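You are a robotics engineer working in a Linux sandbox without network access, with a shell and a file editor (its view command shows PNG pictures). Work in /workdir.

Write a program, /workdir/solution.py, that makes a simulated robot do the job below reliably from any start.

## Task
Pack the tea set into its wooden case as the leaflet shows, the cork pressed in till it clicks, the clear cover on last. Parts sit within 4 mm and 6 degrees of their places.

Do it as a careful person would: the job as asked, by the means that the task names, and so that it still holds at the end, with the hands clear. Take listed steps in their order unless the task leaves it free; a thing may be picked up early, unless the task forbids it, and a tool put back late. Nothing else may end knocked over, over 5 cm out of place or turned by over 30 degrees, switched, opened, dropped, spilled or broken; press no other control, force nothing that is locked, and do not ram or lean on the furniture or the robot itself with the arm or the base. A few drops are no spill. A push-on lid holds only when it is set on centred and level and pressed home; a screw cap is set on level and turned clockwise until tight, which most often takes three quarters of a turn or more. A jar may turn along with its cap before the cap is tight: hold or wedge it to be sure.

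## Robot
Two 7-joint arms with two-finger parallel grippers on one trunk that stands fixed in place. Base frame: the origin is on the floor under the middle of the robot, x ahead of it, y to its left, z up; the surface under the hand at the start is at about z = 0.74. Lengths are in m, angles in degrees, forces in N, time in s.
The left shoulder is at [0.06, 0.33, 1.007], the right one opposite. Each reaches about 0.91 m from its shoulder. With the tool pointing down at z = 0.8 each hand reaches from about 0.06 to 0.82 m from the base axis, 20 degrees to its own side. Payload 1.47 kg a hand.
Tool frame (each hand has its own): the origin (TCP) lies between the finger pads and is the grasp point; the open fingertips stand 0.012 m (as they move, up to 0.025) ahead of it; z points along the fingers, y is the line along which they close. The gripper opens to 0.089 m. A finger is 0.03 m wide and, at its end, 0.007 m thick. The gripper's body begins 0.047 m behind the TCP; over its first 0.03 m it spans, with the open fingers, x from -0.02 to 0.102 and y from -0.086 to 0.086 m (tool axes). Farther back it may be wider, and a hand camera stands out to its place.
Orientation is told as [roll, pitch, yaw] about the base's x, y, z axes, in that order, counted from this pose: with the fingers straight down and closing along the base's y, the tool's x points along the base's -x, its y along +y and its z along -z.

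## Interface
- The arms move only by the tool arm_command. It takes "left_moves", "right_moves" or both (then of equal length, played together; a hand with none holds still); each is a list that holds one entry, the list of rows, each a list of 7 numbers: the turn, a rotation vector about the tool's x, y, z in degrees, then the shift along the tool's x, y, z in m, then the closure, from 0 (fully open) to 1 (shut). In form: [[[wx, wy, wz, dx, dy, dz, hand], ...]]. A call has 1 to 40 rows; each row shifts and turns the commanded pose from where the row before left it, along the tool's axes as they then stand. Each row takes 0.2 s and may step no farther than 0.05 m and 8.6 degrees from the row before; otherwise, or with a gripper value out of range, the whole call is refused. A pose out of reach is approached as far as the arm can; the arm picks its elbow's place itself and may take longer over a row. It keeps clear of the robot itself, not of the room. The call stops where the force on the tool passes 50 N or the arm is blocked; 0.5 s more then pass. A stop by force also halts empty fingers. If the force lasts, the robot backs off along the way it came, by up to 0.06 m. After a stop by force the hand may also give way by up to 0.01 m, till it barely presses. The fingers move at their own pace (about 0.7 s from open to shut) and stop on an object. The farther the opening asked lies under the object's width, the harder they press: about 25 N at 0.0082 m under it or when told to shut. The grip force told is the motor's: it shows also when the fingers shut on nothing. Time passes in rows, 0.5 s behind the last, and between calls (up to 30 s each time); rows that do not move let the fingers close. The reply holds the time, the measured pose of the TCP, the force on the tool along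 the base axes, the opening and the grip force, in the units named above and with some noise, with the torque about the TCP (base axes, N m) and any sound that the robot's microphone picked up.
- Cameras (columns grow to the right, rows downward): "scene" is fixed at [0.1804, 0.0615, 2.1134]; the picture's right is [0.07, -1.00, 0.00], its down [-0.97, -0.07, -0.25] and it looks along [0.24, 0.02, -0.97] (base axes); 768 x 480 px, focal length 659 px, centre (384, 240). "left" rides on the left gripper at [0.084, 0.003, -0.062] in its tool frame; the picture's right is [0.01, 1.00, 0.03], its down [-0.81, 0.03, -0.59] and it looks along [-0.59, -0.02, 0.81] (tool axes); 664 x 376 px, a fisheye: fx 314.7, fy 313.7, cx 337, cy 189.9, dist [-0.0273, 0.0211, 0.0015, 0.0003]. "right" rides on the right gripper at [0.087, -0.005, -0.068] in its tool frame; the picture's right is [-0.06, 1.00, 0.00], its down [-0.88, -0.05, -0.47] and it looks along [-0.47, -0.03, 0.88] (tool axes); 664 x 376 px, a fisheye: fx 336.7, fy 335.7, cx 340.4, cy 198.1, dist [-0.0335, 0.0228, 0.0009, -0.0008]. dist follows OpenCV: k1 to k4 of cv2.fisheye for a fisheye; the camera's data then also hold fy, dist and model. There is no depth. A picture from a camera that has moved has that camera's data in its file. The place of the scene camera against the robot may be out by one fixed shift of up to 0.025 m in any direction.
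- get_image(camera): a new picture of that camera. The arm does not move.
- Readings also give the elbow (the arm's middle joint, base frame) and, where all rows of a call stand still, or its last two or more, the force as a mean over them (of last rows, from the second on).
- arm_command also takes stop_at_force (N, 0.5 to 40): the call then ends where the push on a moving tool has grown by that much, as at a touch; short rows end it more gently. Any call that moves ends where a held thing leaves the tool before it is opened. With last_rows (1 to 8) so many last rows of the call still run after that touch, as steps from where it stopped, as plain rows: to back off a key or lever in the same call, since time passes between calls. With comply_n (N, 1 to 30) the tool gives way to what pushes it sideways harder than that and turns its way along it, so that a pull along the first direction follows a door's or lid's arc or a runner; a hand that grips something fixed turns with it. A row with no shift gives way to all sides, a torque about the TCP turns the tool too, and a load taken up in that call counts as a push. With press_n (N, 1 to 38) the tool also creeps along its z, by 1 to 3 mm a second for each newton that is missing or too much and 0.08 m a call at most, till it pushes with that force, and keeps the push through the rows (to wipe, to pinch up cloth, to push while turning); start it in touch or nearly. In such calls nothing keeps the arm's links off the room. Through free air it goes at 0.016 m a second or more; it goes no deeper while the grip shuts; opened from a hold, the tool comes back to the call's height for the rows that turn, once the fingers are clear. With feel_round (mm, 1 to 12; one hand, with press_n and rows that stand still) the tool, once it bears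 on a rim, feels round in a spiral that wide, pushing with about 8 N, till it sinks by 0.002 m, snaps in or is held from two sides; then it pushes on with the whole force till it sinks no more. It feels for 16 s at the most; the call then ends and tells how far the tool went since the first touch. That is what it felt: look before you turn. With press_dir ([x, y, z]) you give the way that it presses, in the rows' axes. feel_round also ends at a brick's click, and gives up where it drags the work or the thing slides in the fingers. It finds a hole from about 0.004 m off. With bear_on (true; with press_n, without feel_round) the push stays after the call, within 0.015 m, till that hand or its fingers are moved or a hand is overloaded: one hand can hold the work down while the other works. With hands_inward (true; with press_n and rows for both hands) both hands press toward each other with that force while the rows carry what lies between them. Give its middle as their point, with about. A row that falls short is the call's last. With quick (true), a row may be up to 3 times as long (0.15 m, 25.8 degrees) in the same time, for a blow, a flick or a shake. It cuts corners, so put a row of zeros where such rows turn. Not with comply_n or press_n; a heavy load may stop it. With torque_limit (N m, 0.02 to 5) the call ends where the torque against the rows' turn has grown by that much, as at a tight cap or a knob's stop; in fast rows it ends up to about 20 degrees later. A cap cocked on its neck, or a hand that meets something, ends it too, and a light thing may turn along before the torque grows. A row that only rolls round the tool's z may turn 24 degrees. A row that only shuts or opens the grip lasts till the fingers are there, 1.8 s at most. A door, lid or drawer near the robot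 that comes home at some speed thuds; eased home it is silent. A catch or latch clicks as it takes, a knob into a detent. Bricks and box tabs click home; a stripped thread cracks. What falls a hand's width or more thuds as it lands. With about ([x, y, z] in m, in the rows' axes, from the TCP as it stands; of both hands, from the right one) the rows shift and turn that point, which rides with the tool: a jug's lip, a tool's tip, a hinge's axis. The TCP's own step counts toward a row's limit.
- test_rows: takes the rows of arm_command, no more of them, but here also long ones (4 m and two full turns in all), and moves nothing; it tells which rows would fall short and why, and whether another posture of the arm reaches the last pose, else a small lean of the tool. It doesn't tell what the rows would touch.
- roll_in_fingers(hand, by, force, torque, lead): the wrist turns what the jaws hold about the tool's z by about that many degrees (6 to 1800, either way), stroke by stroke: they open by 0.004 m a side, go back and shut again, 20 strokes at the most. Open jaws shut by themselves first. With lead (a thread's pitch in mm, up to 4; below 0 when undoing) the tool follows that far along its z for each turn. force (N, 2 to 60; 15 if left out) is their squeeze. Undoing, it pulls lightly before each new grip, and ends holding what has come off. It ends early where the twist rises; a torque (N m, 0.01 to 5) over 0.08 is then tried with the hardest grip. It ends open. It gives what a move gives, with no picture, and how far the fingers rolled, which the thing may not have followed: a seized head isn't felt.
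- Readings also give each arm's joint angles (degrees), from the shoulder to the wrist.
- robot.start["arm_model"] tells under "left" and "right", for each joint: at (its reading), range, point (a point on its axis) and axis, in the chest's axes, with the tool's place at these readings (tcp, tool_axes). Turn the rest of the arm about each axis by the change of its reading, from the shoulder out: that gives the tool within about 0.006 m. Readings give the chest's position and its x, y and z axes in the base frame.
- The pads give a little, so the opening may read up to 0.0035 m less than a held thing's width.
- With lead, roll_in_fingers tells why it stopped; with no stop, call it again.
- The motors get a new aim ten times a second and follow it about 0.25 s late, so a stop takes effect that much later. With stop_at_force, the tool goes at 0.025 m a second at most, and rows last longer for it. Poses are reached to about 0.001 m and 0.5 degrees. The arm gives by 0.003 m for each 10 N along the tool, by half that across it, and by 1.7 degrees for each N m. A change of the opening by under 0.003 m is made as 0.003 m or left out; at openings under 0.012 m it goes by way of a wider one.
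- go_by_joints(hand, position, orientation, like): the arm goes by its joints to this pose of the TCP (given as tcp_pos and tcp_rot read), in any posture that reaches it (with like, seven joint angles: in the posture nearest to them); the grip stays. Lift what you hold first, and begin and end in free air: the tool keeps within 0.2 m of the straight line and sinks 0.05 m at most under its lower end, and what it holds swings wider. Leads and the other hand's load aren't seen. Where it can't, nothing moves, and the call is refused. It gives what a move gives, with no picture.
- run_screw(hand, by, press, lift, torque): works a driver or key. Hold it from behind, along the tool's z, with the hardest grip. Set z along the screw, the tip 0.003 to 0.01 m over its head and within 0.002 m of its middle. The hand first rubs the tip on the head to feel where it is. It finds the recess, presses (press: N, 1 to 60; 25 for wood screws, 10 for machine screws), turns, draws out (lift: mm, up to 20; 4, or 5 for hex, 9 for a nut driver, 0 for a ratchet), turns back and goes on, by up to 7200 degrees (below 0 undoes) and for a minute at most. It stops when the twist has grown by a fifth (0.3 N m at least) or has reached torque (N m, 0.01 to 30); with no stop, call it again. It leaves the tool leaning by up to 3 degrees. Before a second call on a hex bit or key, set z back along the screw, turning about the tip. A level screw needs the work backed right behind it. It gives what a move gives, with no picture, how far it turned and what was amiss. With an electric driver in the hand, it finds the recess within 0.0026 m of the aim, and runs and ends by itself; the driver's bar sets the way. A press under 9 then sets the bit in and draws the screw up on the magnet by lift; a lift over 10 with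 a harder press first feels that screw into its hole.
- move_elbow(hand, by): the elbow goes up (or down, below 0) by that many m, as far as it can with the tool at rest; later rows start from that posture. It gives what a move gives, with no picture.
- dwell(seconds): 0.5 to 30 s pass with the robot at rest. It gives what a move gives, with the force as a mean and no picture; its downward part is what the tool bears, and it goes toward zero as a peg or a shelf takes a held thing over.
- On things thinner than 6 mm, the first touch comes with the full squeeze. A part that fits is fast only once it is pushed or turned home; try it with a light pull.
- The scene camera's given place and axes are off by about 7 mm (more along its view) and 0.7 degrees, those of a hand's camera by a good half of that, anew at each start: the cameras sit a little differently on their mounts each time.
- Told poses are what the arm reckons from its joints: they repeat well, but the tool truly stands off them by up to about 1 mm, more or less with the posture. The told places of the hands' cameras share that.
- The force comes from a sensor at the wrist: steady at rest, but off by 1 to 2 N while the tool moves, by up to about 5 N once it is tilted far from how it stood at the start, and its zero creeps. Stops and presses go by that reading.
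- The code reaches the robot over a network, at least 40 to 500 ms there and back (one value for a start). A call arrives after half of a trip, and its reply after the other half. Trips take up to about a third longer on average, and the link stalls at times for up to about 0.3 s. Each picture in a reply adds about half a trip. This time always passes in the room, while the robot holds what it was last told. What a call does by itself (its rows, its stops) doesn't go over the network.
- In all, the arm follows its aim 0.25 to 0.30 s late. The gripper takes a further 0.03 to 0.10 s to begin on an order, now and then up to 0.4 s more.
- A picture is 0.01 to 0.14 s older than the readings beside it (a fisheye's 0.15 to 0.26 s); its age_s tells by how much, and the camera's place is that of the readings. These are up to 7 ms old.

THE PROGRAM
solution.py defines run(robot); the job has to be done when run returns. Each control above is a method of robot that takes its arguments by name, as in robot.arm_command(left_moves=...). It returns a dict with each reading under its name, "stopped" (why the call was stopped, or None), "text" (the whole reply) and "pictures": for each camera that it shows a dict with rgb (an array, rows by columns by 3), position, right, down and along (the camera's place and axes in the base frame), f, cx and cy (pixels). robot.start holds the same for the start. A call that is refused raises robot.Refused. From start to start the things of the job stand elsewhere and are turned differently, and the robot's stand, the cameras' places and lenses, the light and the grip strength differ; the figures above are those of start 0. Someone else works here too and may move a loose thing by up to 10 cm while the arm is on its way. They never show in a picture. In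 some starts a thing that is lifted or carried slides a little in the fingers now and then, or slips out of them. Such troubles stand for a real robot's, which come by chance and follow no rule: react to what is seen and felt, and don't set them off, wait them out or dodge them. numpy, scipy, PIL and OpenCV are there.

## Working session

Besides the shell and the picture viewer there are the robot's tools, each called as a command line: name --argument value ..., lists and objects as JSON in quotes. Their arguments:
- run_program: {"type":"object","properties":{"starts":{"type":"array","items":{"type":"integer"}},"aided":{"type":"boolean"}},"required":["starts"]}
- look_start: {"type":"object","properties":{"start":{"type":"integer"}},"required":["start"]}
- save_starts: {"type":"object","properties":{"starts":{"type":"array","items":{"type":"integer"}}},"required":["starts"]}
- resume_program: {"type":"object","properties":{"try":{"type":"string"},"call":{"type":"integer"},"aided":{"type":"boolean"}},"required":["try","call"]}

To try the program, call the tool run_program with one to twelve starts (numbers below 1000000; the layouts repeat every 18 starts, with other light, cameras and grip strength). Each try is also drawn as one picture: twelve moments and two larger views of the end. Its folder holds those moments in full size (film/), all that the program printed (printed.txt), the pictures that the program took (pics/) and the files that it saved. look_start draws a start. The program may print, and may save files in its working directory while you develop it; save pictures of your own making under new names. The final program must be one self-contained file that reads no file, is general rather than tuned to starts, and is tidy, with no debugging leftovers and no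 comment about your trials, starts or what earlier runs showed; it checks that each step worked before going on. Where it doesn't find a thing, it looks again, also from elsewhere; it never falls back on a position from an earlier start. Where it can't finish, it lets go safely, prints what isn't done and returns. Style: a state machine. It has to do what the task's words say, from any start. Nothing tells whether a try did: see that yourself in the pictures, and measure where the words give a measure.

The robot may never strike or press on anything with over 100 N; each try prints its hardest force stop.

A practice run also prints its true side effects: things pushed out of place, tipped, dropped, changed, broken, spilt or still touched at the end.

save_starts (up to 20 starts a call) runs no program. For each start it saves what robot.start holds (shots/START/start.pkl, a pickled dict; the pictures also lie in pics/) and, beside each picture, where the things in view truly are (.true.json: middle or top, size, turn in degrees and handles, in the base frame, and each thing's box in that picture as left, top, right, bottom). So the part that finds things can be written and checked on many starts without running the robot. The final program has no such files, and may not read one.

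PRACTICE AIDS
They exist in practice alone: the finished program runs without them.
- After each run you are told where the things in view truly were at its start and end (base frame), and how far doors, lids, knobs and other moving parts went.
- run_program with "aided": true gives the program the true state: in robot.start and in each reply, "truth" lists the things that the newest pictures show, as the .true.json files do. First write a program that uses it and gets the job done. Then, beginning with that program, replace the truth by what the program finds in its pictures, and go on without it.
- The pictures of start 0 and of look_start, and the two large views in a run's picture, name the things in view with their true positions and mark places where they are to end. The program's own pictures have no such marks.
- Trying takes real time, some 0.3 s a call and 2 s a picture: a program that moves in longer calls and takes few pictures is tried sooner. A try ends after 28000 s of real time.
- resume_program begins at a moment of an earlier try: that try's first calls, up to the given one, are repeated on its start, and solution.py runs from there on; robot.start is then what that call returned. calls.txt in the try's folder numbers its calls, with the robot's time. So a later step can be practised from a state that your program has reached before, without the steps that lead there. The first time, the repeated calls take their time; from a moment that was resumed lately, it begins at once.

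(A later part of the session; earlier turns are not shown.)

run_program --starts '[117,118,119,120,121,122,123,124,125,126,127,128]'

```text
start 117: the program ran to its end; ended at 716 s after 370 calls; force stops 0; side effects: none; picture: runs/039_start117/film.png
truly, at the start (base frame, m): long divider middle [0.661, 0.37, 0.767], turned -106.0 degrees; short divider middle [0.576, 0.393, 0.767], turned -106.0 degrees; short divider middle [0.618, 0.381, 0.767], turned -106.0 degrees; small blue cup middle [0.371, 0.228, 0.767], turned 96.0 degrees; small blue cup middle [0.393, -0.089, 0.767], turned -69.0 degrees; small blue cup middle [0.379, 0.107, 0.767], turned 62.0 degrees; white brewing mug middle [0.345, -0.266, 0.77], turned -166.0 degrees; steel infuser middle [0.419, 0.478, 0.767], turned 125.0 degrees; white mug lid middle [0.385, 0.013, 0.762], turned -157.0 degrees; small red caddy middle [0.686, 0.029, 0.771], turned -116.0 degrees; tea frog middle [0.518, 0.429, 0.774], turned 130.0 degrees; clear cover middle [0.545, -0.177, 0.802], turned 152.0 degrees; cork stopper middle [0.386, 0.367, 0.758], turned -21.0 degrees; tea set case middle [0.536, 0.126, 0.762], turned -104.0 degrees; divider rest middle [0.618, 0.381, 0.754], turned -106.0 degrees; leaflet middle [0.837, 0.074, 0.88], turned -98.0 degrees
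truly, at the end (base frame, m): long divider middle [0.539, 0.126, 0.77], turned -104.0 degrees; short divider middle [0.531, 0.094, 0.77], turned 166.0 degrees; short divider middle [0.547, 0.157, 0.77], turned 166.0 degrees; small blue cup middle [0.507, 0.134, 0.776], turned 97.0 degrees; small blue cup middle [0.525, 0.198, 0.776], turned -24.0 degrees; small blue cup middle [0.491, 0.072, 0.776], turned 62.0 degrees; white brewing mug middle [0.587, 0.182, 0.778], turned -122.0 degrees; steel infuser middle [0.586, 0.183, 0.791], turned 81.0 degrees; white mug lid middle [0.586, 0.182, 0.819], turned -124.0 degrees; small red caddy middle [0.555, 0.055, 0.78], turned -115.0 degrees; tea frog middle [0.569, 0.119, 0.782], turned -105.0 degrees; clear cover middle [0.539, 0.127, 0.811], turned -104.0 degrees; cork stopper middle [0.555, 0.055, 0.808], turned -51.0 degrees; green mailer left inner wall middle [0.355, -0.5, 0.749], turned to -0.0 degrees (shut 90.0, open 0.0); green mailer left wall top middle [0.349, -0.536, 0.749], turned to -0.0 degrees (shut 90.0, open 0.0); green mailer left outer wall middle [0.343, -0.572, 0.749], turned to -0.0 degrees (shut 90.0, open 0.0)
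truly, parts that move: green mailer left inner wall turns from 90 (shut) to 0 (open) degrees: -0 at the start, -0 to -0 on the way, -0 at the end; green mailer left wall top turns from 90 (shut) to 0 (open) degrees: -0 at the start, -0 to -0 on the way, -0 at the end; green mailer left outer wall turns from 90 (shut) to 0 (open) degrees: -0 at the start, -0 to -0 on the way, -0 at the end
The tea set is packed.

start 118: the program ran to its end; ended at 771 s after 367 calls; force stops 0; side effects: none; picture: runs/039_start118/film.png
truly, at the start (base frame, m): long divider middle [0.735, 0.355, 0.769], turned -73.0 degrees; short divider middle [0.642, 0.327, 0.769], turned -73.0 degrees; short divider middle [0.688, 0.341, 0.769], turned 107.0 degrees; small blue cup middle [0.329, -0.233, 0.77], turned -35.0 degrees; small blue cup middle [0.502, 0.318, 0.77], turned 68.0 degrees; small blue cup middle [0.553, 0.488, 0.77], turned 174.0 degrees; white brewing mug middle [0.458, 0.382, 0.772], turned 128.0 degrees; steel infuser middle [0.706, -0.01, 0.769], turned 160.0 degrees; white mug lid middle [0.45, 0.25, 0.764], turned -109.0 degrees; small red caddy middle [0.38, 0.025, 0.775], turned 130.0 degrees; tea frog middle [0.407, 0.121, 0.777], turned -56.0 degrees; clear cover middle [0.538, -0.238, 0.809], turned 83.0 degrees; cork stopper middle [0.386, -0.115, 0.759], turned -155.0 degrees; tea set case middle [0.562, 0.097, 0.764], turned -107.0 degrees; divider rest middle [0.688, 0.341, 0.755], turned -73.0 degrees
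truly, at the end (base frame, m): long divider middle [0.566, 0.098, 0.772], turned -107.0 degrees; short divider middle [0.555, 0.063, 0.772], turned 163.0 degrees; short divider middle [0.577, 0.132, 0.772], turned -17.0 degrees; small blue cup middle [0.554, 0.177, 0.78], turned 12.0 degrees; small blue cup middle [0.531, 0.109, 0.78], turned 51.0 degrees; small blue cup middle [0.51, 0.039, 0.78], turned 128.0 degrees; white brewing mug middle [0.622, 0.157, 0.782], turned 107.0 degrees; steel infuser middle [0.622, 0.157, 0.796], turned 158.0 degrees; white mug lid middle [0.622, 0.157, 0.827], turned -100.0 degrees; small red caddy middle [0.579, 0.017, 0.784], turned 143.0 degrees; tea frog middle [0.599, 0.087, 0.787], turned -107.0 degrees; clear cover middle [0.567, 0.098, 0.818], turned 73.0 degrees; cork stopper middle [0.579, 0.017, 0.815], turned -164.0 degrees; green mailer left inner wall middle [0.348, -0.513, 0.749], turned to -0.0 degrees (shut 90.0, open 0.0); green mailer left wall top middle [0.34, -0.548, 0.749], turned to -0.0 degrees (shut 90.0, open 0.0); green mailer left outer wall middle [0.332, -0.584, 0.749], turned to -0.0 degrees (shut 90.0, open 0.0)
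truly, parts that move: green mailer left inner wall turns from 90 (shut) to 0 (open) degrees: -0 at the start, -0 to -0 on the way, -0 at the end; green mailer left wall top turns from 90 (shut) to 0 (open) degrees: -0 at the start, -0 to -0 on the way, -0 at the end; green mailer left outer wall turns from 90 (shut) to 0 (open) degrees: -0 at the start, -0 to -0 on the way, -0 at the end; green mailer front wall turns from 90 (shut) to 0 (open) degrees: 0 at the start, 0 to 0 on the way, 0 at the end; green mailer right front ear turns from 90 (shut) to 0 (open) degrees: -0 at the start, -0 to -0 on the way, -0 at the end; green mailer left front ear turns from 90 (shut) to 0 (open) degrees: -0 at the start, -0 to -0 on the way, -0 at the end; green mailer left back ear turns from 90 (shut) to 0 (open) degrees: 0 at the start, 0 to 0 on the way, 0 at the end
Setback in approach: the left arm does not get out of the way.
Setback in carry: the part slipped out of the fingers.
The tea set is packed.

start 119: the program ran to its end; ended at 656 s after 327 calls; force stops 0; side effects: none; picture: runs/039_start119/film.png
truly, at the start (base frame, m): long divider middle [0.514, 0.51, 0.765], turned -94.0 degrees; short divider middle [0.449, 0.515, 0.765], turned -100.0 degrees; short divider middle [0.492, 0.508, 0.765], turned 80.0 degrees; small blue cup middle [0.352, 0.385, 0.766], turned 168.0 degrees; small blue cup middle [0.329, 0.539, 0.766], turned 174.0 degrees; small blue cup middle [0.322, -0.035, 0.766], turned -44.0 degrees; white brewing mug middle [0.307, 0.111, 0.768], turned -161.0 degrees; steel infuser middle [0.305, 0.208, 0.765], turned 117.0 degrees; white mug lid middle [0.323, -0.124, 0.761], turned -77.0 degrees; small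 red caddy middle [0.293, 0.348, 0.77], turned 71.0 degrees; tea frog middle [0.238, 0.612, 0.772], turned -1.0 degrees; clear cover middle [0.539, -0.026, 0.801], turned 80.0 degrees; cork stopper middle [0.399, -0.117, 0.757], turned 109.0 degrees; divider rest middle [0.492, 0.508, 0.753], turned -100.0 degrees; tea set case middle [0.475, 0.236, 0.761], turned -74.0 degrees; leaflet middle [0.759, 0.226, 0.879], turned -73.0 degrees
truly, at the end (base frame, m): long divider middle [0.477, 0.235, 0.768], turned -74.0 degrees; short divider middle [0.486, 0.203, 0.768], turned -164.0 degrees; short divider middle [0.469, 0.266, 0.768], turned 16.0 degrees; small blue cup middle [0.446, 0.227, 0.775], turned 139.0 degrees; small blue cup middle [0.464, 0.163, 0.775], turned 114.0 degrees; small blue cup middle [0.428, 0.289, 0.775], turned 1.0 degrees; white brewing mug middle [0.492, 0.306, 0.777], turned -115.0 degrees; steel infuser middle [0.492, 0.306, 0.79], turned 134.0 degrees; white mug lid middle [0.492, 0.305, 0.818], turned -16.0 degrees; small red caddy middle [0.527, 0.18, 0.779], turned 42.0 degrees; tea frog middle [0.509, 0.243, 0.781], turned -75.0 degrees; clear cover middle [0.478, 0.235, 0.81], turned 105.0 degrees; cork stopper middle [0.527, 0.18, 0.807], turned 140.0 degrees; green mailer left front ear middle [0.416, -0.511, 0.747], turned to -0.0 degrees (shut 90.0, open 0.0); green mailer left wall top middle [0.491, -0.448, 0.747], turned to -0.0 degrees (shut 90.0, open 0.0); divider rest middle [0.492, 0.508, 0.753], turned -100.0 degrees
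truly, parts that move: green mailer left front ear turns from 90 (shut) to 0 (open) degrees: -0 at the start, -0 to -0 on the way, -0 at the end; green mailer left wall top turns from 90 (shut) to 0 (open) degrees: -0 at the start, -0 to -0 on the way, -0 at the end; green mailer left inner wall turns from 90 (shut) to 0 (open) degrees: -0 at the start, -0 to -0 on the way, -0 at the end
The tea set is packed.

start 120: the program ran to its end; ended at 669 s after 345 calls; force stops 0; side effects: none; picture: runs/039_start120/film.png
truly, at the start (base frame, m): long divider middle [0.742, 0.477, 0.766], turned -89.0 degrees; short divider middle [0.642, 0.479, 0.767], turned 90.0 degrees; short divider middle [0.685, 0.479, 0.767], turned 90.0 degrees; small blue cup middle [0.416, 0.231, 0.767], turned -131.0 degrees; small blue cup middle [0.511, 0.01, 0.767], turned 68.0 degrees; small blue cup middle [0.441, 0.051, 0.767], turned 98.0 degrees; white brewing mug middle [0.73, 0.244, 0.769], turned -71.0 degrees; steel infuser middle [0.507, 0.491, 0.767], turned 10.0 degrees; white mug lid middle [0.421, -0.084, 0.762], turned 133.0 degrees; small red caddy middle [0.519, -0.123, 0.771], turned -70.0 degrees; tea frog middle [0.439, 0.549, 0.773], turned 152.0 degrees; clear cover middle [0.676, -0.04, 0.802], turned -99.0 degrees; cork stopper middle [0.435, 0.412, 0.758], turned -48.0 degrees; tea set case middle [0.586, 0.223, 0.762], turned -76.0 degrees; divider rest middle [0.685, 0.479, 0.754], turned -90.0 degrees
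truly, at the end (base frame, m): long divider middle [0.587, 0.223, 0.769], turned -75.0 degrees; short divider middle [0.596, 0.191, 0.769], turned 15.0 degrees; short divider middle [0.579, 0.254, 0.769], turned 15.0 degrees; small blue cup middle [0.557, 0.214, 0.776], turned -132.0 degrees; small blue cup middle [0.541, 0.278, 0.776], turned 97.0 degrees; small blue cup middle [0.572, 0.153, 0.776], turned 112.0 degrees; white brewing mug middle [0.602, 0.293, 0.778], turned -70.0 degrees; steel infuser middle [0.602, 0.293, 0.79], turned -21.0 degrees; white mug lid middle [0.602, 0.294, 0.818], turned 178.0 degrees; small red caddy middle [0.635, 0.168, 0.78], turned -32.0 degrees; tea frog middle [0.618, 0.231, 0.782], turned -75.0 degrees; clear cover middle [0.588, 0.222, 0.81], turned -75.0 degrees; cork stopper middle [0.635, 0.168, 0.807], turned -79.0 degrees; green mailer left front ear middle [0.494, -0.516, 0.749], turned to -0.0 degrees (shut 90.0, open 0.0); green mailer front wall middle [0.504, -0.623, 0.749], turned to 0.0 degrees (shut 90.0, open 0.0); green mailer left wall top middle [0.571, -0.456, 0.749], turned to -0.0 degrees (shut 90.0, open 0.0)
truly, parts that move: green mailer left front ear turns from 90 (shut) to 0 (open) degrees: -0 at the start, -0 to -0 on the way, -0 at the end; green mailer front wall turns from 90 (shut) to 0 (open) degrees: 0 at the start, 0 to 0 on the way, 0 at the end; green mailer left wall top turns from 90 (shut) to 0 (open) degrees: -0 at the start, -0 to -0 on the way, -0 at the end; green mailer left inner wall turns from 90 (shut) to 0 (open) degrees: -0 at the start, -0 to -0 on the way, -0 at the end
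Setback in pick: the part slipped out of the fingers.
The tea set is packed.

start 121: the program ran to its end; ended at 630 s after 334 calls; force stops 0; side effects: none; picture: runs/039_start121/film.png
truly, at the start (base frame, m): long divider middle [0.663, 0.427, 0.756], turned -96.0 degrees; short divider middle [0.593, 0.437, 0.756], turned 85.0 degrees; short divider middle [0.617, 0.447, 0.756], turned 83.0 degrees; small blue cup middle [0.486, 0.585, 0.757], turned 20.0 degrees; small blue cup middle [0.331, 0.026, 0.757], turned -6.0 degrees; small blue cup middle [0.353, 0.27, 0.757], turned 150.0 degrees; white brewing mug middle [0.328, 0.605, 0.759], turned 163.0 degrees; steel infuser middle [0.315, -0.077, 0.756], turned -120.0 degrees; white mug lid middle [0.36, 0.454, 0.751], turned -171.0 degrees; small red caddy middle [0.333, 0.208, 0.761], turned -113.0 degrees; tea frog middle [0.436, 0.385, 0.763], turned 33.0 degrees; clear cover middle [0.475, -0.062, 0.791], turned -8.0 degrees; cork stopper middle [0.621, 0.199, 0.747], turned 79.0 degrees; tea set case middle [0.487, 0.225, 0.752], turned -117.0 degrees; divider rest middle [0.637, 0.433, 0.743], turned -95.0 degrees; leaflet middle [0.818, 0.121, 0.869], turned -98.0 degrees
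truly, at the end (base frame, m): long divider middle [0.489, 0.223, 0.759], turned -117.0 degrees; short divider middle [0.474, 0.194, 0.759], turned -28.0 degrees; short divider middle [0.504, 0.252, 0.759], turned 153.0 degrees; small blue cup middle [0.43, 0.18, 0.765], turned -39.0 degrees; small blue cup middle [0.49, 0.296, 0.765], turned 100.0 degrees; small blue cup middle [0.461, 0.238, 0.765], turned 153.0 degrees; white brewing mug middle [0.548, 0.265, 0.767], turned 122.0 degrees; steel infuser middle [0.548, 0.265, 0.78], turned -57.0 degrees; white mug lid middle [0.548, 0.266, 0.808], turned 163.0 degrees; small red caddy middle [0.488, 0.15, 0.769], turned -110.0 degrees; tea frog middle [0.518, 0.209, 0.771], turned -118.0 degrees; clear cover middle [0.489, 0.224, 0.8], turned 63.0 degrees; cork stopper middle [0.488, 0.15, 0.797], turned 67.0 degrees; green mailer left front ear middle [0.268, -0.489, 0.738], turned to -0.0 degrees (shut 90.0, open 0.0); green mailer left outer wall middle [0.352, -0.481, 0.738], turned to -0.0 degrees (shut 90.0, open 0.0); green mailer left wall top middle [0.355, -0.445, 0.738], turned to -0.0 degrees (shut 90.0, open 0.0)
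truly, parts that move: green mailer left outer wall turns from 90 (shut) to 0 (open) degrees: -0 at the start, -0 to -0 on the way, -0 at the end; green mailer left wall top turns from 90 (shut) to 0 (open) degrees: -0 at the start, -0 to -0 on the way, -0 at the end; green mailer left inner wall turns from 90 (shut) to 0 (open) degrees: -0 at the start, -0 to -0 on the way, -0 at the end; green mailer left front ear turns from 90 (shut) to 0 (open) degrees: -0 at the start, -0 to -0 on the way, -0 at the end; green mailer left back ear turns from 90 (shut) to 0 (open) degrees: 0 at the start, 0 to 0 on the way, 0 at the end
Setback in locate: the mug is not where it was.
The tea set is packed.

start 122: the program ran to its end; ended at 734 s after 367 calls; force stops 0; side effects: none; picture: runs/039_start122/film.png
truly, at the start (base frame, m): long divider middle [0.774, 0.252, 0.76], turned -99.0 degrees; short divider middle [0.687, 0.269, 0.76], turned 80.0 degrees; short divider middle [0.72, 0.275, 0.76], turned 80.0 degrees; small blue cup middle [0.431, 0.5, 0.761], turned 41.0 degrees; small blue cup middle [0.48, 0.287, 0.761], turned 150.0 degrees; small blue cup middle [0.46, -0.112, 0.761], turned -124.0 degrees; white brewing mug middle [0.414, -0.262, 0.763], turned -105.0 degrees; steel infuser middle [0.427, 0.221, 0.76], turned -76.0 degrees; white mug lid middle [0.579, 0.293, 0.755], turned 23.0 degrees; small red caddy middle [0.352, -0.103, 0.764], turned 118.0 degrees; tea frog middle [0.305, -0.264, 0.766], turned -61.0 degrees; clear cover middle [0.615, -0.182, 0.794], turned 101.0 degrees; cork stopper middle [0.51, 0.424, 0.751], turned 154.0 degrees; tea set case middle [0.563, 0.085, 0.755], turned -41.0 degrees
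truly, at the end (base frame, m): long divider middle [0.564, 0.083, 0.763], turned -41.0 degrees; short divider middle [0.588, 0.062, 0.763], turned 49.0 degrees; short divider middle [0.54, 0.103, 0.763], turned 49.0 degrees; small blue cup middle [0.544, 0.06, 0.769], turned -13.0 degrees; small blue cup middle [0.591, 0.018, 0.769], turned 124.0 degrees; small blue cup middle [0.496, 0.1, 0.769], turned -105.0 degrees; white brewing mug middle [0.537, 0.149, 0.771], turned -68.0 degrees; white mug lid middle [0.538, 0.148, 0.811], turned 16.0 degrees; small red caddy middle [0.634, 0.065, 0.773], turned 151.0 degrees; tea frog middle [0.585, 0.107, 0.775], turned -41.0 degrees; clear cover middle [0.565, 0.083, 0.803], turned 139.0 degrees; cork stopper middle [0.634, 0.065, 0.8], turned 113.0 degrees; green mailer left inner wall middle [0.385, -0.544, 0.742], turned to -0.0 degrees (shut 90.0, open 0.0); green mailer left wall top middle [0.38, -0.58, 0.742], turned to -0.0 degrees (shut 90.0, open 0.0); green mailer left front ear middle [0.292, -0.621, 0.742], turned to -0.0 degrees (shut 90.0, open 0.0); green mailer left outer wall middle [0.375, -0.616, 0.742], turned to -0.0 degrees (shut 90.0, open 0.0)
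truly, parts that move: green mailer left inner wall turns from 90 (shut) to 0 (open) degrees: -0 at the start, -0 to -0 on the way, -0 at the end; green mailer left wall top turns from 90 (shut) to 0 (open) degrees: -0 at the start, -0 to -0 on the way, -0 at the end; green mailer left front ear turns from 90 (shut) to 0 (open) degrees: -0 at the start, -0 to -0 on the way, -0 at the end; green mailer left outer wall turns from 90 (shut) to 0 (open) degrees: -0 at the start, -0 to -0 on the way, -0 at the end
Setback in locate: the caddy is not where it was.
Setback in pick: the part slipped out of the fingers.
The tea set is packed.

start 123: the program ran to its end; ended at 676 s after 360 calls; force stops 0; side effects: none; picture: runs/039_start123/film.png
truly, at the start (base frame, m): long divider middle [0.645, 0.354, 0.762], turned -65.0 degrees; short divider middle [0.573, 0.327, 0.762], turned -62.0 degrees; short divider middle [0.613, 0.348, 0.762], turned 118.0 degrees; small blue cup middle [0.606, 0.514, 0.763], turned 46.0 degrees; small blue cup middle [0.504, 0.421, 0.763], turned 70.0 degrees; small blue cup middle [0.521, -0.042, 0.763], turned -61.0 degrees; white brewing mug middle [0.347, 0.476, 0.765], turned -10.0 degrees; steel infuser middle [0.287, -0.221, 0.762], turned 75.0 degrees; white mug lid middle [0.646, 0.078, 0.758], turned 90.0 degrees; small red caddy middle [0.382, 0.351, 0.767], turned 61.0 degrees; tea frog middle [0.324, -0.067, 0.77], turned 39.0 degrees; clear cover middle [0.484, -0.272, 0.799], turned -34.0 degrees; cork stopper middle [0.433, -0.067, 0.753], turned -130.0 degrees; tea set case middle [0.504, 0.142, 0.758], turned -93.0 degrees; divider rest middle [0.613, 0.348, 0.749], turned -62.0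 degrees; leaflet middle [0.825, 0.196, 0.875], turned -93.0 degrees
truly, at the end (base frame, m): long divider middle [0.505, 0.145, 0.765], turned -92.0 degrees; short divider middle [0.503, 0.111, 0.765], turned 178.0 degrees; short divider middle [0.506, 0.179, 0.765], turned 178.0 degrees; small blue cup middle [0.468, 0.081, 0.772], turned -1.0 degrees; small blue cup middle [0.471, 0.147, 0.772], turned 38.0 degrees; small blue cup middle [0.473, 0.215, 0.772], turned -34.0 degrees; white brewing mug middle [0.54, 0.211, 0.774], turned -87.0 degrees; steel infuser middle [0.54, 0.211, 0.788], turned 103.0 degrees; white mug lid middle [0.54, 0.211, 0.817], turned 73.0 degrees; small red caddy middle [0.535, 0.077, 0.776], turned 29.0 degrees; tea frog middle [0.539, 0.143, 0.779], turned -92.0 degrees; clear cover middle [0.505, 0.146, 0.808], turned 87.0 degrees; cork stopper middle [0.535, 0.077, 0.805], turned -117.0 degrees; green mailer left inner wall middle [0.382, -0.498, 0.744], turned to -0.0 degrees (shut 90.0, open 0.0); green mailer left wall top middle [0.38, -0.534, 0.744], turned to -0.0 degrees (shut 90.0, open 0.0); green mailer left front ear middle [0.295, -0.581, 0.744], turned to -0.0 degrees (shut 90.0, open 0.0)
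truly, parts that move: green mailer left inner wall turns from 90 (shut) to 0 (open) degrees: -0 at the start, -0 to -0 on the way, -0 at the end; green mailer left wall top turns from 90 (shut) to 0 (open) degrees: -0 at the start, -0 to -0 on the way, -0 at the end; green mailer left outer wall turns from 90 (shut) to 0 (open) degrees: -0 at the start, -0 to -0 on the way, -0 at the end; green mailer left front ear turns from 90 (shut) to 0 (open) degrees: -0 at the start, -0 to -0 on the way, -0 at the end; green mailer left back ear turns from 90 (shut) to 0 (open) degrees: 0 at the start, 0 to 0 on the way, 0 at the end
The tea set is packed.

start 124: the program ran to its end; ended at 610 s after 324 calls; force stops 0; side effects: none; picture: runs/039_start124/film.png
truly, at the start (base frame, m): long divider middle [0.461, 0.53, 0.764], turned -41.0 degrees; short divider middle [0.414, 0.489, 0.764], turned 129.0 degrees; short divider middle [0.447, 0.516, 0.764], turned 129.0 degrees; small blue cup middle [0.408, 0.655, 0.765], turned 165.0 degrees; small blue cup middle [0.29, 0.285, 0.765], turned -97.0 degrees; small blue cup middle [0.317, 0.565, 0.765], turned -93.0 degrees; white brewing mug middle [0.332, 0.154, 0.767], turned -67.0 degrees; steel infuser middle [0.439, -0.121, 0.764], turned -120.0 degrees; white mug lid middle [0.372, 0.074, 0.759], turned 110.0 degrees; small red caddy middle [0.602, 0.056, 0.768], turned -110.0 degrees; tea frog middle [0.278, 0.451, 0.77], turned -74.0 degrees; clear cover middle [0.613, -0.126, 0.798], turned 167.0 degrees; cork stopper middle [0.419, -0.05, 0.755], turned -73.0 degrees; divider rest middle [0.447, 0.516, 0.751], turned -51.0 degrees; tea set case middle [0.49, 0.247, 0.759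], turned -136.0 degrees; leaflet middle [0.744, 0.306, 0.877], turned -78.0 degrees
truly, at the end (base frame, m): long divider middle [0.489, 0.246, 0.767], turned -136.0 degrees; short divider middle [0.467, 0.224, 0.767], turned 134.0 degrees; short divider middle [0.512, 0.268, 0.767], turned 134.0 degrees; small blue cup middle [0.512, 0.313, 0.773], turned 120.0 degrees; small blue cup middle [0.467, 0.269, 0.773], turned -98.0 degrees; small blue cup middle [0.421, 0.225, 0.773], turned -154.0 degrees; white brewing mug middle [0.557, 0.268, 0.775], turned -38.0 degrees; steel infuser middle [0.558, 0.268, 0.787], turned -30.0 degrees; white mug lid middle [0.558, 0.268, 0.815], turned 140.0 degrees; small red caddy middle [0.466, 0.18, 0.777], turned -111.0 degrees; tea frog middle [0.512, 0.224, 0.779], turned -136.0 degrees; clear cover middle [0.49, 0.245, 0.807], turned -136.0 degrees; cork stopper middle [0.466, 0.18, 0.804], turned -44.0 degrees; divider rest middle [0.447, 0.516, 0.751], turned -51.0 degrees; green mailer left front ear middle [0.466, -0.497, 0.746], turned to -0.0 degrees (shut 90.0, open 0.0); green mailer front wall middle [0.487, -0.602, 0.746], turned to 0.0 degrees (shut 90.0, open 0.0)
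truly, parts that move: green mailer left front ear turns from 90 (shut) to 0 (open) degrees: -0 at the start, -0 to -0 on the way, -0 at the end; green mailer front wall turns from 90 (shut) to 0 (open) degrees: 0 at the start, 0 to 0 on the way, 0 at the end; green mailer left inner wall turns from 90 (shut) to 0 (open) degrees: -0 at the start, -0 to -0 on the way, -0 at the end; green mailer left wall top turns from 90 (shut) to 0 (open) degrees: -0 at the start, -0 to -0 on the way, -0 at the end
The tea set is packed.

start 125: the program ran to its end; ended at 788 s after 395 calls; force stops 0; side effects: none; picture: runs/039_start125/film.png
truly, at the start (base frame, m): long divider middle [0.487, 0.163, 0.767], turned -104.0 degrees; short divider middle [0.423, 0.175, 0.767], turned 71.0 degrees; short divider middle [0.478, 0.163, 0.767], turned 71.0 degrees; small blue cup middle [0.416, 0.275, 0.768], turned -80.0 degrees; small blue cup middle [0.298, -0.174, 0.768], turned 81.0 degrees; small blue cup middle [0.362, 0.072, 0.768], turned -81.0 degrees; white brewing mug middle [0.591, -0.073, 0.77], turned -33.0 degrees; steel infuser middle [0.596, 0.093, 0.767], turned -148.0 degrees; white mug lid middle [0.603, -0.216, 0.763], turned 120.0 degrees; small red caddy middle [0.347, -0.292, 0.772], turned -17.0 degrees; tea frog middle [0.296, 0.178, 0.774], turned -3.0 degrees; clear cover middle [0.607, -0.423, 0.801], turned 76.0 degrees; cork stopper middle [0.51, -0.23, 0.759], turned -163.0 degrees; divider rest middle [0.462, 0.162, 0.755], turned -109.0 degrees; tea set case middle [0.468, -0.073, 0.763], turned -91.0 degrees; leaflet middle [0.786, -0.109, 0.881], turned -92.0 degrees
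truly, at the end (base frame, m): long divider middle [0.467, -0.07, 0.77], turned -92.0 degrees; short divider middle [0.467, -0.101, 0.77], turned -1.0 degrees; short divider middle [0.468, -0.039, 0.77], turned -1.0 degrees; small blue cup middle [0.438, -0.006, 0.776], turned -112.0 degrees; small blue cup middle [0.437, -0.069, 0.776], turned 80.0 degrees; small blue cup middle [0.435, -0.13, 0.776], turned -97.0 degrees; white brewing mug middle [0.5, -0.009, 0.778], turned -19.0 degrees; steel infuser middle [0.5, -0.009, 0.79], turned 27.0 degrees; white mug lid middle [0.5, -0.009, 0.817], turned 149.0 degrees; small red caddy middle [0.497, -0.133, 0.78], turned -3.0 degrees; tea frog middle [0.498, -0.071, 0.782], turned -91.0 degrees; clear cover middle [0.467, -0.069, 0.809], turned 89.0 degrees; cork stopper middle [0.497, -0.133, 0.806], turned -149.0 degrees; green mailer left inner wall middle [0.371, -0.716, 0.75], turned to -0.0 degrees (shut 90.0, open 0.0); tea brick middle [0.505, -0.681, 0.757], turned -28.0 degrees; green mailer left wall top middle [0.37, -0.752, 0.75], turned to -0.0 degrees (shut 90.0, open 0.0)
truly, parts that move: green mailer left inner wall turns from 90 (shut) to 0 (open) degrees: -0 at the start, -0 to -0 on the way, -0 at the end; green mailer left wall top turns from 90 (shut) to 0 (open) degrees: -0 at the start, -0 to -0 on the way, -0 at the end; green mailer left outer wall turns from 90 (shut) to 0 (open) degrees: -0 at the start, -0 to -0 on the way, -0 at the end
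Setback in pick: the part slipped out of the fingers.
Setback in carry: the part slipped out of the fingers.
The tea set is packed.

start 126: the program ran to its end; ended at 728 s after 341 calls; force stops 0; side effects: none; picture: runs/039_start126/film.png
truly, at the start (base frame, m): long divider middle [0.718, 0.432, 0.759], turned -82.0 degrees; short divider middle [0.622, 0.404, 0.759], turned 97.0 degrees; short divider middle [0.645, 0.423, 0.759], turned 99.0 degrees; small blue cup middle [0.642, 0.305, 0.76], turned 48.0 degrees; small blue cup middle [0.4, -0.094, 0.76], turned -153.0 degrees; small blue cup middle [0.475, -0.173, 0.76], turned 92.0 degrees; white brewing mug middle [0.425, -0.216, 0.762], turned 172.0 degrees; steel infuser middle [0.526, 0.401, 0.759], turned -149.0 degrees; white mug lid middle [0.549, 0.307, 0.755], turned 66.0 degrees; small red caddy middle [0.436, 0.13, 0.764], turned -102.0 degrees; tea frog middle [0.431, 0.023, 0.766], turned -156.0 degrees; clear cover middle [0.63, -0.137, 0.794], turned -81.0 degrees; cork stopper middle [0.478, 0.288, 0.751], turned 72.0 degrees; tea set case middle [0.607, 0.131, 0.755], turned -97.0 degrees; divider rest middle [0.664, 0.41, 0.747], turned -83.0 degrees; leaflet middle [0.913, 0.076, 0.873], turned -98.0 degrees
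truly, at the end (base frame, m): long divider middle [0.61, 0.131, 0.762], turned -97.0 degrees; short divider middle [0.606, 0.1, 0.762], turned 173.0 degrees; short divider middle [0.614, 0.163, 0.762], turned -7.0 degrees; small blue cup middle [0.571, 0.071, 0.769], turned 12.0 degrees; small blue cup middle [0.579, 0.134, 0.769], turned -115.0 degrees; small blue cup middle [0.588, 0.198, 0.769], turned 130.0 degrees; white brewing mug middle [0.649, 0.19, 0.771], turned -151.0 degrees; steel infuser middle [0.649, 0.19, 0.783], turned -167.0 degrees; white mug lid middle [0.649, 0.19, 0.81], turned 63.0 degrees; small red caddy middle [0.633, 0.064, 0.773], turned -97.0 degrees; tea frog middle [0.641, 0.127, 0.775], turned -98.0 degrees; clear cover middle [0.61, 0.131, 0.802], turned -97.0 degrees; cork stopper middle [0.633, 0.064, 0.799], turned 49.0 degrees; green mailer left front ear middle [0.357, -0.582, 0.742], turned to -0.0 degrees (shut 90.0, open 0.0); green mailer left inner wall middle [0.448, -0.503, 0.742], turned to -0.0 degrees (shut 90.0, open 0.0); green mailer left wall top middle [0.445, -0.539, 0.742], turned to -0.0 degrees (shut 90.0, open 0.0)
truly, parts that move: green mailer left inner wall turns from 90 (shut) to 0 (open) degrees: -0 at the start, -0 to -0 on the way, -0 at the end; green mailer left wall top turns from 90 (shut) to 0 (open) degrees: -0 at the start, -0 to -0 on the way, -0 at the end; green mailer left outer wall turns from 90 (shut) to 0 (open) degrees: -0 at the start, -0 to -0 on the way, -0 at the end; green mailer left front ear turns from 90 (shut) to 0 (open) degrees: -0 at the start, -0 to -0 on the way, -0 at the end
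Setback in locate: the caddy is not where it was.
The tea set is packed.

start 127: the program ran to its end; ended at 743 s after 378 calls; force stops 0; side effects: set frog broken; picture: runs/039_start127/film.png
truly, at the start (base frame, m): long divider middle [0.519, 0.602, 0.757], turned -77.0 degrees; short divider middle [0.444, 0.584, 0.757], turned 99.0 degrees; short divider middle [0.492, 0.591, 0.757], turned 99.0 degrees; small blue cup middle [0.62, 0.458, 0.758], turned 176.0 degrees; small blue cup middle [0.368, 0.178, 0.758], turned -116.0 degrees; small blue cup middle [0.503, 0.036, 0.758], turned 71.0 degrees; white brewing mug middle [0.344, 0.259, 0.76], turned -86.0 degrees; steel infuser middle [0.336, 0.675, 0.757], turned -154.0 degrees; white mug lid middle [0.375, 0.55, 0.752], turned -44.0 degrees; small red caddy middle [0.306, 0.456, 0.762], turned 18.0 degrees; tea frog middle [0.414, -0.054, 0.764], turned -57.0 degrees; clear cover middle [0.65, 0.081, 0.796], turned -76.0 degrees; cork stopper middle [0.597, 0.632, 0.747], turned 103.0 degrees; divider rest middle [0.492, 0.591, 0.743], turned -81.0 degrees; tea set case middle [0.515, 0.319, 0.752], turned -77.0 degrees
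truly, at the end (base frame, m): long divider middle [0.517, 0.318, 0.76], turned -76.0 degrees; short divider middle [0.526, 0.283, 0.76], turned 13.0 degrees; short divider middle [0.509, 0.353, 0.76], turned 14.0 degrees; small blue cup middle [0.62, 0.458, 0.758], turned 176.0 degrees; small blue cup middle [0.368, 0.178, 0.758], turned -116.0 degrees; small blue cup middle [0.503, 0.036, 0.758], turned 71.0 degrees; white brewing mug middle [0.344, 0.259, 0.76], turned -86.0 degrees; steel infuser middle [0.336, 0.675, 0.757], turned -154.0 degrees; white mug lid middle [0.375, 0.55, 0.752], turned -44.0 degrees; small red caddy middle [0.57, 0.257, 0.772], turned -13.0 degrees; tea frog middle [-9.57, 6.051, -60.009], turned -47.0 degrees; clear cover middle [0.65, 0.081, 0.796], turned -76.0 degrees; cork stopper middle [0.597, 0.632, 0.747], turned 103.0 degrees; divider rest middle [0.492, 0.591, 0.743], turned -81.0 degrees; green mailer left front ear middle [0.52, -0.433, 0.737], turned to -0.0 degrees (shut 90.0, open 0.0); green mailer front wall middle [0.544, -0.538, 0.737], turned to 0.0 degrees (shut 90.0, open 0.0)
truly, parts that move: green mailer left front ear turns from 90 (shut) to 0 (open) degrees: -0 at the start, -0 to -0 on the way, -0 at the end; green mailer front wall turns from 90 (shut) to 0 (open) degrees: 0 at the start, 0 to 0 on the way, 0 at the end; green mailer left inner wall turns from 90 (shut) to 0 (open) degrees: -0 at the start, -0 to -0 on the way, -0 at the end; green mailer left wall top turns from 90 (shut) to 0 (open) degrees: -0 at the start, -0 to -0 on the way, -0 at the end; green mailer left outer wall turns from 90 (shut) to 0 (open) degrees: -0 at the start, -0 to -0 on the way, -0 at the end
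Setback in carry: the part slipped out of the fingers.
Setback in carry: the part slipped out of the fingers.
Setback in choose_handover: no hand can bring the frog to its place.
Setback in search_fallen: the right arm does not reach.
Setback in search_fallen: the right arm does not reach.
Setback in search_fallen: the right arm does not reach.
Setback in search_fallen: the right arm does not reach.
Setback in search_fallen: the right arm does not reach.
Setback in search_fallen: the right arm does not reach.
Setback in search_fallen: the right arm does not reach.
Setback in search_fallen: the right arm does not reach.
Setback in search_fallen: the right arm does not reach.
Setback in search_fallen: the right arm does not reach.
Setback in search_fallen: the right arm does not reach.
Setback in search_fallen: the right arm does not reach.
Setback in search_fallen: the right arm does not reach.
Setback in search_fallen: the right arm does not reach.
Not done: frog, mug, cork, infuser, lid, cup, cup, cup, cover.

start 128: the program ran to its end; ended at 578 s after 324 calls; force stops 0; side effects: none; picture: runs/039_start128/film.png
truly, at the start (base frame, m): long divider middle [0.49, 0.572, 0.754], turned -60.0 degrees; short divider middle [0.436, 0.538, 0.754], turned -61.0 degrees; short divider middle [0.473, 0.558, 0.754], turned 119.0 degrees; small blue cup middle [0.452, 0.412, 0.754], turned -131.0 degrees; small blue cup middle [0.297, 0.283, 0.754], turned 105.0 degrees; small blue cup middle [0.365, 0.027, 0.754], turned -161.0 degrees; white brewing mug middle [0.306, 0.423, 0.756], turned 23.0 degrees; steel infuser middle [0.387, -0.148, 0.754], turned -170.0 degrees; white mug lid middle [0.411, -0.059, 0.749], turned -41.0 degrees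; small red caddy middle [0.343, 0.59, 0.758], turned -49.0 degrees; tea frog middle [0.33, 0.156, 0.76], turned -20.0 degrees; clear cover middle [0.582, -0.132, 0.787], turned 89.0 degrees; cork stopper middle [0.659, 0.2, 0.745], turned 120.0 degrees; divider rest middle [0.473, 0.558, 0.742], turned -61.0 degrees; tea set case middle [0.483, 0.238, 0.749], turned -52.0 degrees
truly, at the end (base frame, m): long divider middle [0.485, 0.238, 0.756], turned -51.0 degrees; short divider middle [0.505, 0.214, 0.756], turned -142.0 degrees; short divider middle [0.466, 0.262, 0.756], turned 39.0 degrees; small blue cup middle [0.422, 0.267, 0.763], turned -153.0 degrees; small blue cup middle [0.461, 0.219, 0.763], turned 99.0 degrees; small blue cup middle [0.499, 0.17, 0.763], turned -137.0 degrees; white brewing mug middle [0.471, 0.306, 0.765], turned 3.0 degrees; steel infuser middle [0.471, 0.306, 0.777], turned -116.0 degrees; white mug lid middle [0.47, 0.306, 0.804], turned -3.0 degrees; small red caddy middle [0.548, 0.209, 0.767], turned -100.0 degrees; tea frog middle [0.509, 0.258, 0.769], turned -51.0 degrees; clear cover middle [0.485, 0.237, 0.796], turned 129.0 degrees; cork stopper middle [0.548, 0.209, 0.793], turned 129.0 degrees; green mailer left front ear middle [0.398, -0.512, 0.737], turned to -0.0 degrees (shut 90.0, open 0.0); green mailer left wall top middle [0.475, -0.452, 0.737], turned to -0.0 degrees (shut 90.0, open 0.0); green mailer left inner wall middle [0.471, -0.416, 0.737], turned to -0.0 degrees (shut 90.0, open 0.0)
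truly, parts that move: green mailer left front ear turns from 90 (shut) to 0 (open) degrees: -0 at the start, -0 to -0 on the way, -0 at the end; green mailer left wall top turns from 90 (shut) to 0 (open) degrees: -0 at the start, -0 to -0 on the way, -0 at the end; green mailer left inner wall turns from 90 (shut) to 0 (open) degrees: -0 at the start, -0 to -0 on the way, -0 at the end
The tea set is packed.
```

View /workdir/runs/039_start127/film.png

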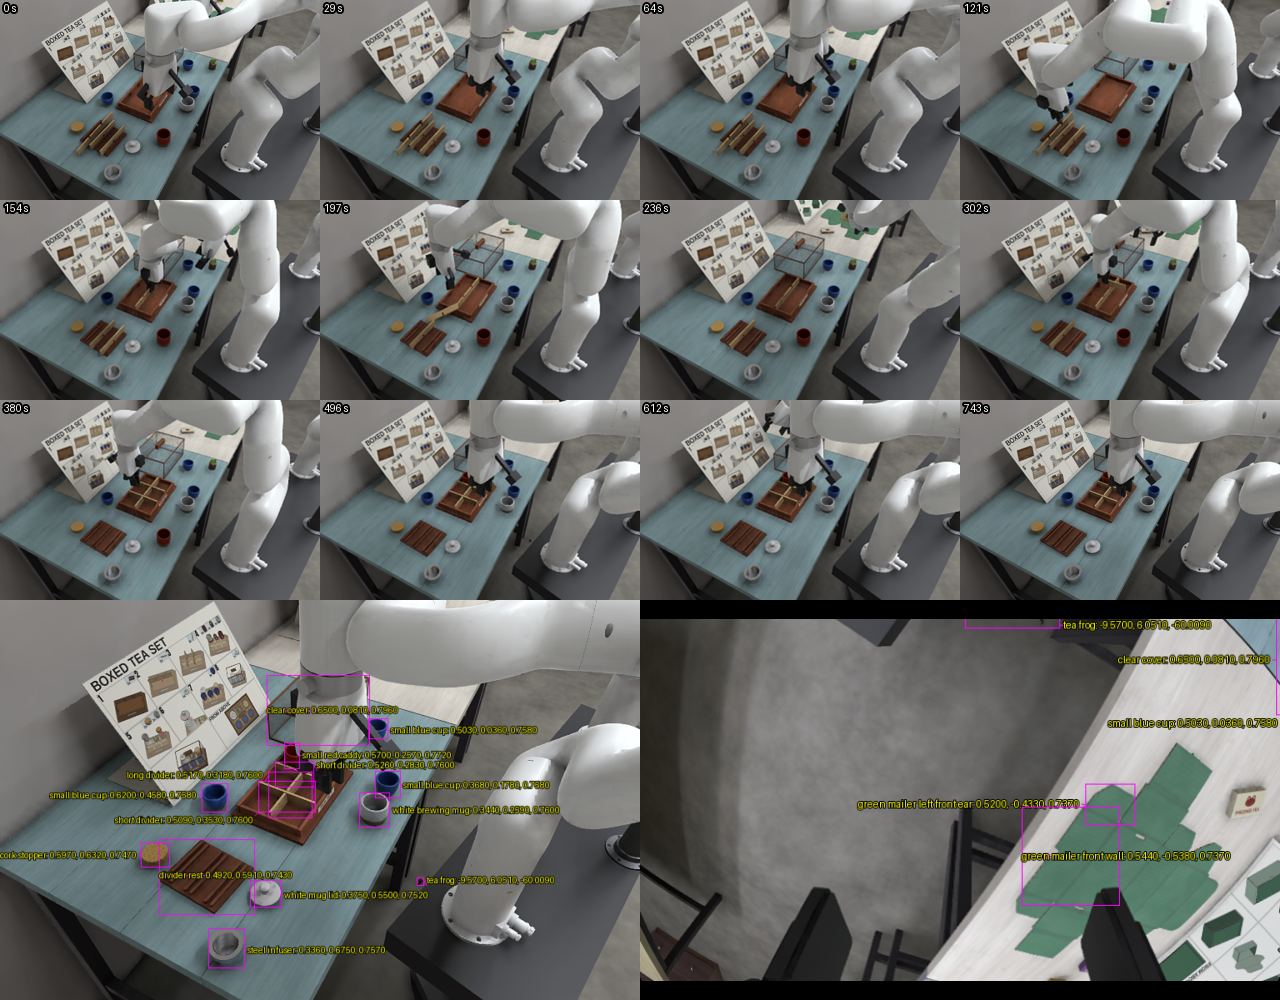

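```bash
cd /workdir; ls runs/039_start127/pics | grep -v json | tr '\n' ' ' | sed 's/.png//g' | cut -c400-2000; echo; sed -n 140,260p runs/039_start127/calls.txt | awk '{printf "%s:%s%s ", $1,$2,($4=="get_image"?"i":"")}'; echo; cat src/d_hand.py
```

```text
left 172_right 175_left 177_left 185_left 186_right 188_left 189_right 199_left 200_right 204_left 206_left 212_left 214_left 221_left 223_left 225_left 235_left 237_left 239_left 243_left 246_left 249_left 252_left 255_left 259_right 263_right 266_right 269_right 272_right 278_right 281_right 288_right 291_right 299_right 302_right 309_right 312_right 320_right 323_right 330_right 333_right 341_right 344_right 351_right 354_right 362_right 365_right 372_right 375_right 383_right 386_right 393_right 396_right 403_right 406_right 414_right 417_right 

140:319.4 141:320.7 142:322.4 143:322.6i 144:322.8i 145:330.9 146:334.6 147:334.8i 148:336.0 149:336.2i 150:337.4 151:338.7 152:340.0 153:341.7 154:345.4 155:352.8 156:352.9i 157:353.2i 158:354.4 159:354.6i 160:354.9i 161:356.7 162:359.7 163:361.0 164:364.5 165:366.8 166:369.0 167:370.3 168:372.0 169:372.2i 170:372.4i 171:380.4 172:383.7 173:383.8i 174:385.1 175:385.2i 176:386.5 177:388.2 178:389.6 179:391.3 180:395.0 181:395.1i 182:398.2 183:398.4i 184:401.6 185:404.5 186:407.1 187:408.4 188:410.3 189:410.5i 190:414.1 191:414.2i 192:416.9 193:417.0i 194:419.6 195:422.1 196:423.4 197:425.1 198:426.8 199:428.1 200:429.8 201:434.1 202:434.2i 203:438.9 204:439.0i 205:443.6 206:443.8i 207:468.5 208:469.4 209:469.6i 210:472.5 211:473.4 212:473.6i 213:476.1 214:477.1 215:477.2i 216:480.0 217:480.9 218:481.1i 219:484.0 220:484.9 221:485.1i 222:488.3 223:491.6 224:492.5 225:492.6i 226:495.6 227:496.6 228:496.7i 229:499.5 230:500.4 231:500.6i 232:503.4 233:504.2 234:504.4i 235:507.2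 236:508.1 237:508.2i 238:518.9 239:520.8 240:522.9 241:523.8 242:524.0i 243:525.8 244:526.6 245:526.8i 246:531.8 247:532.7 248:533.8 249:535.7 250:538.4 251:539.3 252:539.5i 253:541.3 254:542.2 255:542.3i 256:547.7 257:548.6 258:549.7 259:551.6 260:554.3 
# ---------------------------------------------------------------- the arms

class Trouble(Exception):
    """A step did not work."""


class Hand:
    """One arm with its gripper and its camera."""

    ROW_SHIFT, ROW_TURN = 0.04, 8.0

    def __init__(self, robot, side):
        self.robot, self.side = robot, side
        start = robot.start
        model = start["arm_model"][side]
        joints = np.array(model["point"])
        tool_z = np.array(model["tool_axes"])[2]
        self.shoulder = joints[0] + start["chest position"]
        self.stretch = length(joints[3] - joints[0]) + length(joints[4] - joints[3])
        self.wrist_back = (model["tcp"] - joints[4]) @ tool_z
        self.wrist_aside = length(np.cross(model["tcp"] - joints[4], tool_z))
        self.swing_sense, self.roll_sense = np.sign(model["axis"][0][2]), -np.sign(model["axis"][6] @ tool_z)
        self.closure = 0.0
        self.held = None        # the pose, in the tool frame, of the part that it holds
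        self.clicked = False    # whether something was heard to snap in
        self.read(start)
        self.aim = self.tool
        self.told_mount = self.mount = inverse(self.tool) @ camera_pose(start["pictures"][side])
        self.white = np.ones(3, np.float32)
        self.palette = dict(PALETTE)

    def read(self, reply):
        roll, pitch, yaw = reply[f"{self.side}_tcp_rot"]
        self.tool = pose(reply[f"{self.side}_tcp_pos"], yaw, pitch, roll) @ FINGERS_DOWN
        self.opening = reply[f"{self.side}_grip_width"]
        self.force = np.array(reply[f"{self.side}_force"])
        self.joints = reply[f"{self.side}_joint angles"]
        self.twist, self.roll = abs(self.joints[2]), self.roll_sense * self.joints[6]

    def look(self):
        return View(self, self.robot.get_image(camera=self.side)["pictures"][self.side], self.opening)

    def bearing(self, position):
        """The direction (degrees) and level distance of a position from the shoulder."""
        x, y = position[:2] - self.shoulder[:2]
        return np.degrees(np.arctan2(y, x)), np.hypot(x, y)

    def position_at(self, direction, distance, z):
        return transform(pose((*self.shoulder[:2], z), direction), (distance, 0, 0))

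    def arm(self, tool):
        """The way from the shoulder to the wrist at a pose."""
        return tool[:3, 3] - self.wrist_back * tool[:3, 2] - self.shoulder

    def roll_for(self, tool):
        """About the last joint's angle at a pose; it is 180 with the camera facing the elbow."""
        arm = self.arm(tool)
        bend = unit(np.cross(arm, np.cross(arm, UP))) * np.sqrt(max(self.stretch ** 2 - arm @ arm, 0))
        x, y, _ = (arm + bend) @ tool[:3, :3]
        return np.degrees(np.arctan2(y, x))

    def slack(self, tool):
        """How far the arm is from being stretched, and from being folded, at a pose."""
        arm = self.arm(tool)
        along = arm @ tool[:3, 2]
        span = np.hypot(length(arm - along * tool[:3, 2]) - self.wrist_aside, along)
        return self.stretch - 0.005 - span, span - 0.155

    def eased(self, tool):
        """The pose, leaning about the fingertips as little as it takes to be in reach, and that lean."""
        stretched, folded = self.slack(tool)
        if min(stretched, folded) >= 0:
            return tool, 0.0
        axis = tool[:3, :3].T @ unit(np.cross(tool[:3, 3] - self.shoulder, UP)) * (1 if stretched < 0 else -1)
        tips = pose((0, 0, 0.02))
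        for lean in np.arange(0.5, 40, 0.5):
            leaning = tool @ tips @ motion(np.r_[0, 0, 0, lean * axis]) @ inverse(tips)
            if min(self.slack(leaning)) >= 0:
                return leaning, lean
        return tool, np.inf

    def play(self, poses, **options):
        """Moves through the poses, one a row. Returns why it stopped early, or None."""
        while poses:
            rows = []
            for goal in poses[:40]:
                step = step_between(self.aim, goal)
                rows.append([float(value) for value in (*step[3:], *step[:3], self.closure)])
                self.aim = goal
            reply = self.robot.arm_command(**{f"{self.side}_moves": [rows]}, **options)
            self.read(reply)
            self.clicked |= any(sound in reply["text"] for sound in ("snap", "click"))
            lag = step_between(self.aim, self.tool)
            astray = reply["stopped"] or length(lag[:3]) > 2 * MM or length(lag[3:]) > 1
            self.aim = self.tool if astray else self.aim @ motion((0.5 if options else 0.2) * lag)
            if self.held is not None and ("left the tool" in reply["text"] or self.opening < 2 * MM):
                self.held = None
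                raise Trouble("the part slipped out of the fingers")
            if reply["stopped"]:
                return reply["stopped"]
            poses = self.through(poses[40:])
        return None

    def between(self, start, goal, shift=ROW_SHIFT):
        """Poses on the straight way from start to goal, a row apart."""
        step = step_between(start, goal)
        count = int(np.ceil(max(length(step[:3]) / shift, length(step[3:]) / self.ROW_TURN, 1e-6)))
        return [start @ motion(step * k / count) for k in range(1, count + 1)]

    def through(self, stations, shift=ROW_SHIFT):
        legs = zip([self.aim] + stations, stations)
        return [tool for start, goal in legs for tool in self.between(start, goal, shift)]

    def go(self, *stations, shift=ROW_SHIFT):
        """Moves through free air on straight lines and comes to rest."""
        for way in (stations, stations[-1:]):
            stopped = self.play(self.through([*way, way[-1]], shift))
            miss = step_between(way[-1], self.tool)
            if stopped:
                raise Trouble(f"the {self.side} arm met something on its way")
            if length(miss[:3]) < 3 * MM and length(miss[3:]) < 2:
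                return
        raise Trouble(f"the {self.side} arm does not reach")

    def feel(self, goal, force, shift):
        """Moves toward goal until it is there or touches something. Tells whether it touched."""
        return self.play(self.through([goal], shift), stop_at_force=force) is not None

    def push(self, most):
        """Bears down on what the fingers touch until it clicks, and comes back the same way.

        Under load the arm bends outward; each step makes up for that, so that nothing is shoved aside.
        """
        rest, way = self.force, np.zeros(3)
        down = -UP - 0.35 * unit((self.tool[:3, 3] - self.shoulder) * (1, 1, 0))
        while not self.clicked and self.force[2] - rest[2] < most and length(way) < 0.06:
            step = (3 * down + 0.4 * (self.force - rest) * (1, 1, 0)) * MM
            if self.play([shifted(self.aim, step)]):
                return
            way += step
            note("push", np.round(way / MM, 1), np.round(self.tool[:3, 3] / MM, 1), self.force, self.clicked)
        self.play(self.through([shifted(self.aim, -way)], 3 * MM))

    def arc(self, goal, z):
        """Poses at height z that swing round the shoulder, the way that the last joint allows."""
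        def spread_out(tool, roll):
            upright = tool @ FINGERS_DOWN
            direction, distance = self.bearing(tool[:3, 3])
            yaw = yaw_of(upright)
            lean = step_between(pose(tool[:3, 3], yaw), upright)[3:]
            expected = direction + roll - 180
            return np.r_[direction, distance, expected + wrapped(yaw - expected), lean]

        start, end = spread_out(self.aim, self.roll), spread_out(goal, self.roll_for(goal))
        change = np.abs(end - start)
        way = np.hypot(np.radians(change[0]) * max(start[1], end[1]), change[1])
        count = int(max(way / self.ROW_SHIFT, length(change[2:]) / self.ROW_TURN) * 1.05) + 2
        poses = []
        for direction, distance, yaw, *lean in np.linspace(start, end, count):
            position = self.position_at(direction, distance, z)
            poses.append(self.eased(pose(position, yaw) @ motion((0, 0, 0, *lean)) @ FINGERS_DOWN)[0])
        return poses

    def travel(self, goal, z):
        """Goes to height z, swings over to the goal and goes to its height."""
        self.go(*self.arc(goal, z), self.eased(goal)[0])

    def set_opening(self, opening, wait=True):
        self.closure = float(np.clip(1 - opening / FULL_OPENING, 0, 1))
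        if wait:
            self.play([self.aim] * 2)

    def let_go(self, opening, distance):
        """Opens the fingers and draws them back."""
        self.held = None
        self.set_opening(opening)
        self.go(self.eased(backed(self.aim, distance))[0], shift=0.015)

    def facing(self, position, pitch=0.0):
        """A pose with the camera on the robot's side, turned as little as the last joint allows."""
        yaw = min(0.0, self.bearing(np.asarray(position))[0] - 20)
        return pose(position, yaw, pitch) @ FINGERS_DOWN

    def is_at(self, goal):
        return length(goal[:3, 3] - self.tool[:3, 3]) < 0.02

    def park(self):
        """Moves out of the way and untwists the upper arm, which winds up over many moves."""
        goal = self.facing(self.shoulder + (0.24, 0.14 * np.sign(self.shoulder[1]), 0.03))
        with suppress(Trouble):
            if not self.is_at(goal):
                self.travel(goal, goal[2, 3])
        if self.twist > 25 or not self.is_at(goal):
            like = np.array([self.swing_sense * self.bearing(goal[:3, 3])[0], -40, 0, 140, 0, 80,
                             self.roll_sense * self.roll_for(goal)])
            with suppress(self.robot.Refused):
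                self.read(self.robot.go_by_joints(hand=self.side, position=goal[:3, 3].tolist(), like=like.tolist(),
                                                  orientation=[0, 0, float(yaw_of(goal @ FINGERS_DOWN))]))
                self.aim = self.tool
        if not self.is_at(goal):
            raise Trouble(f"the {self.side} arm does not get out of the way")
```

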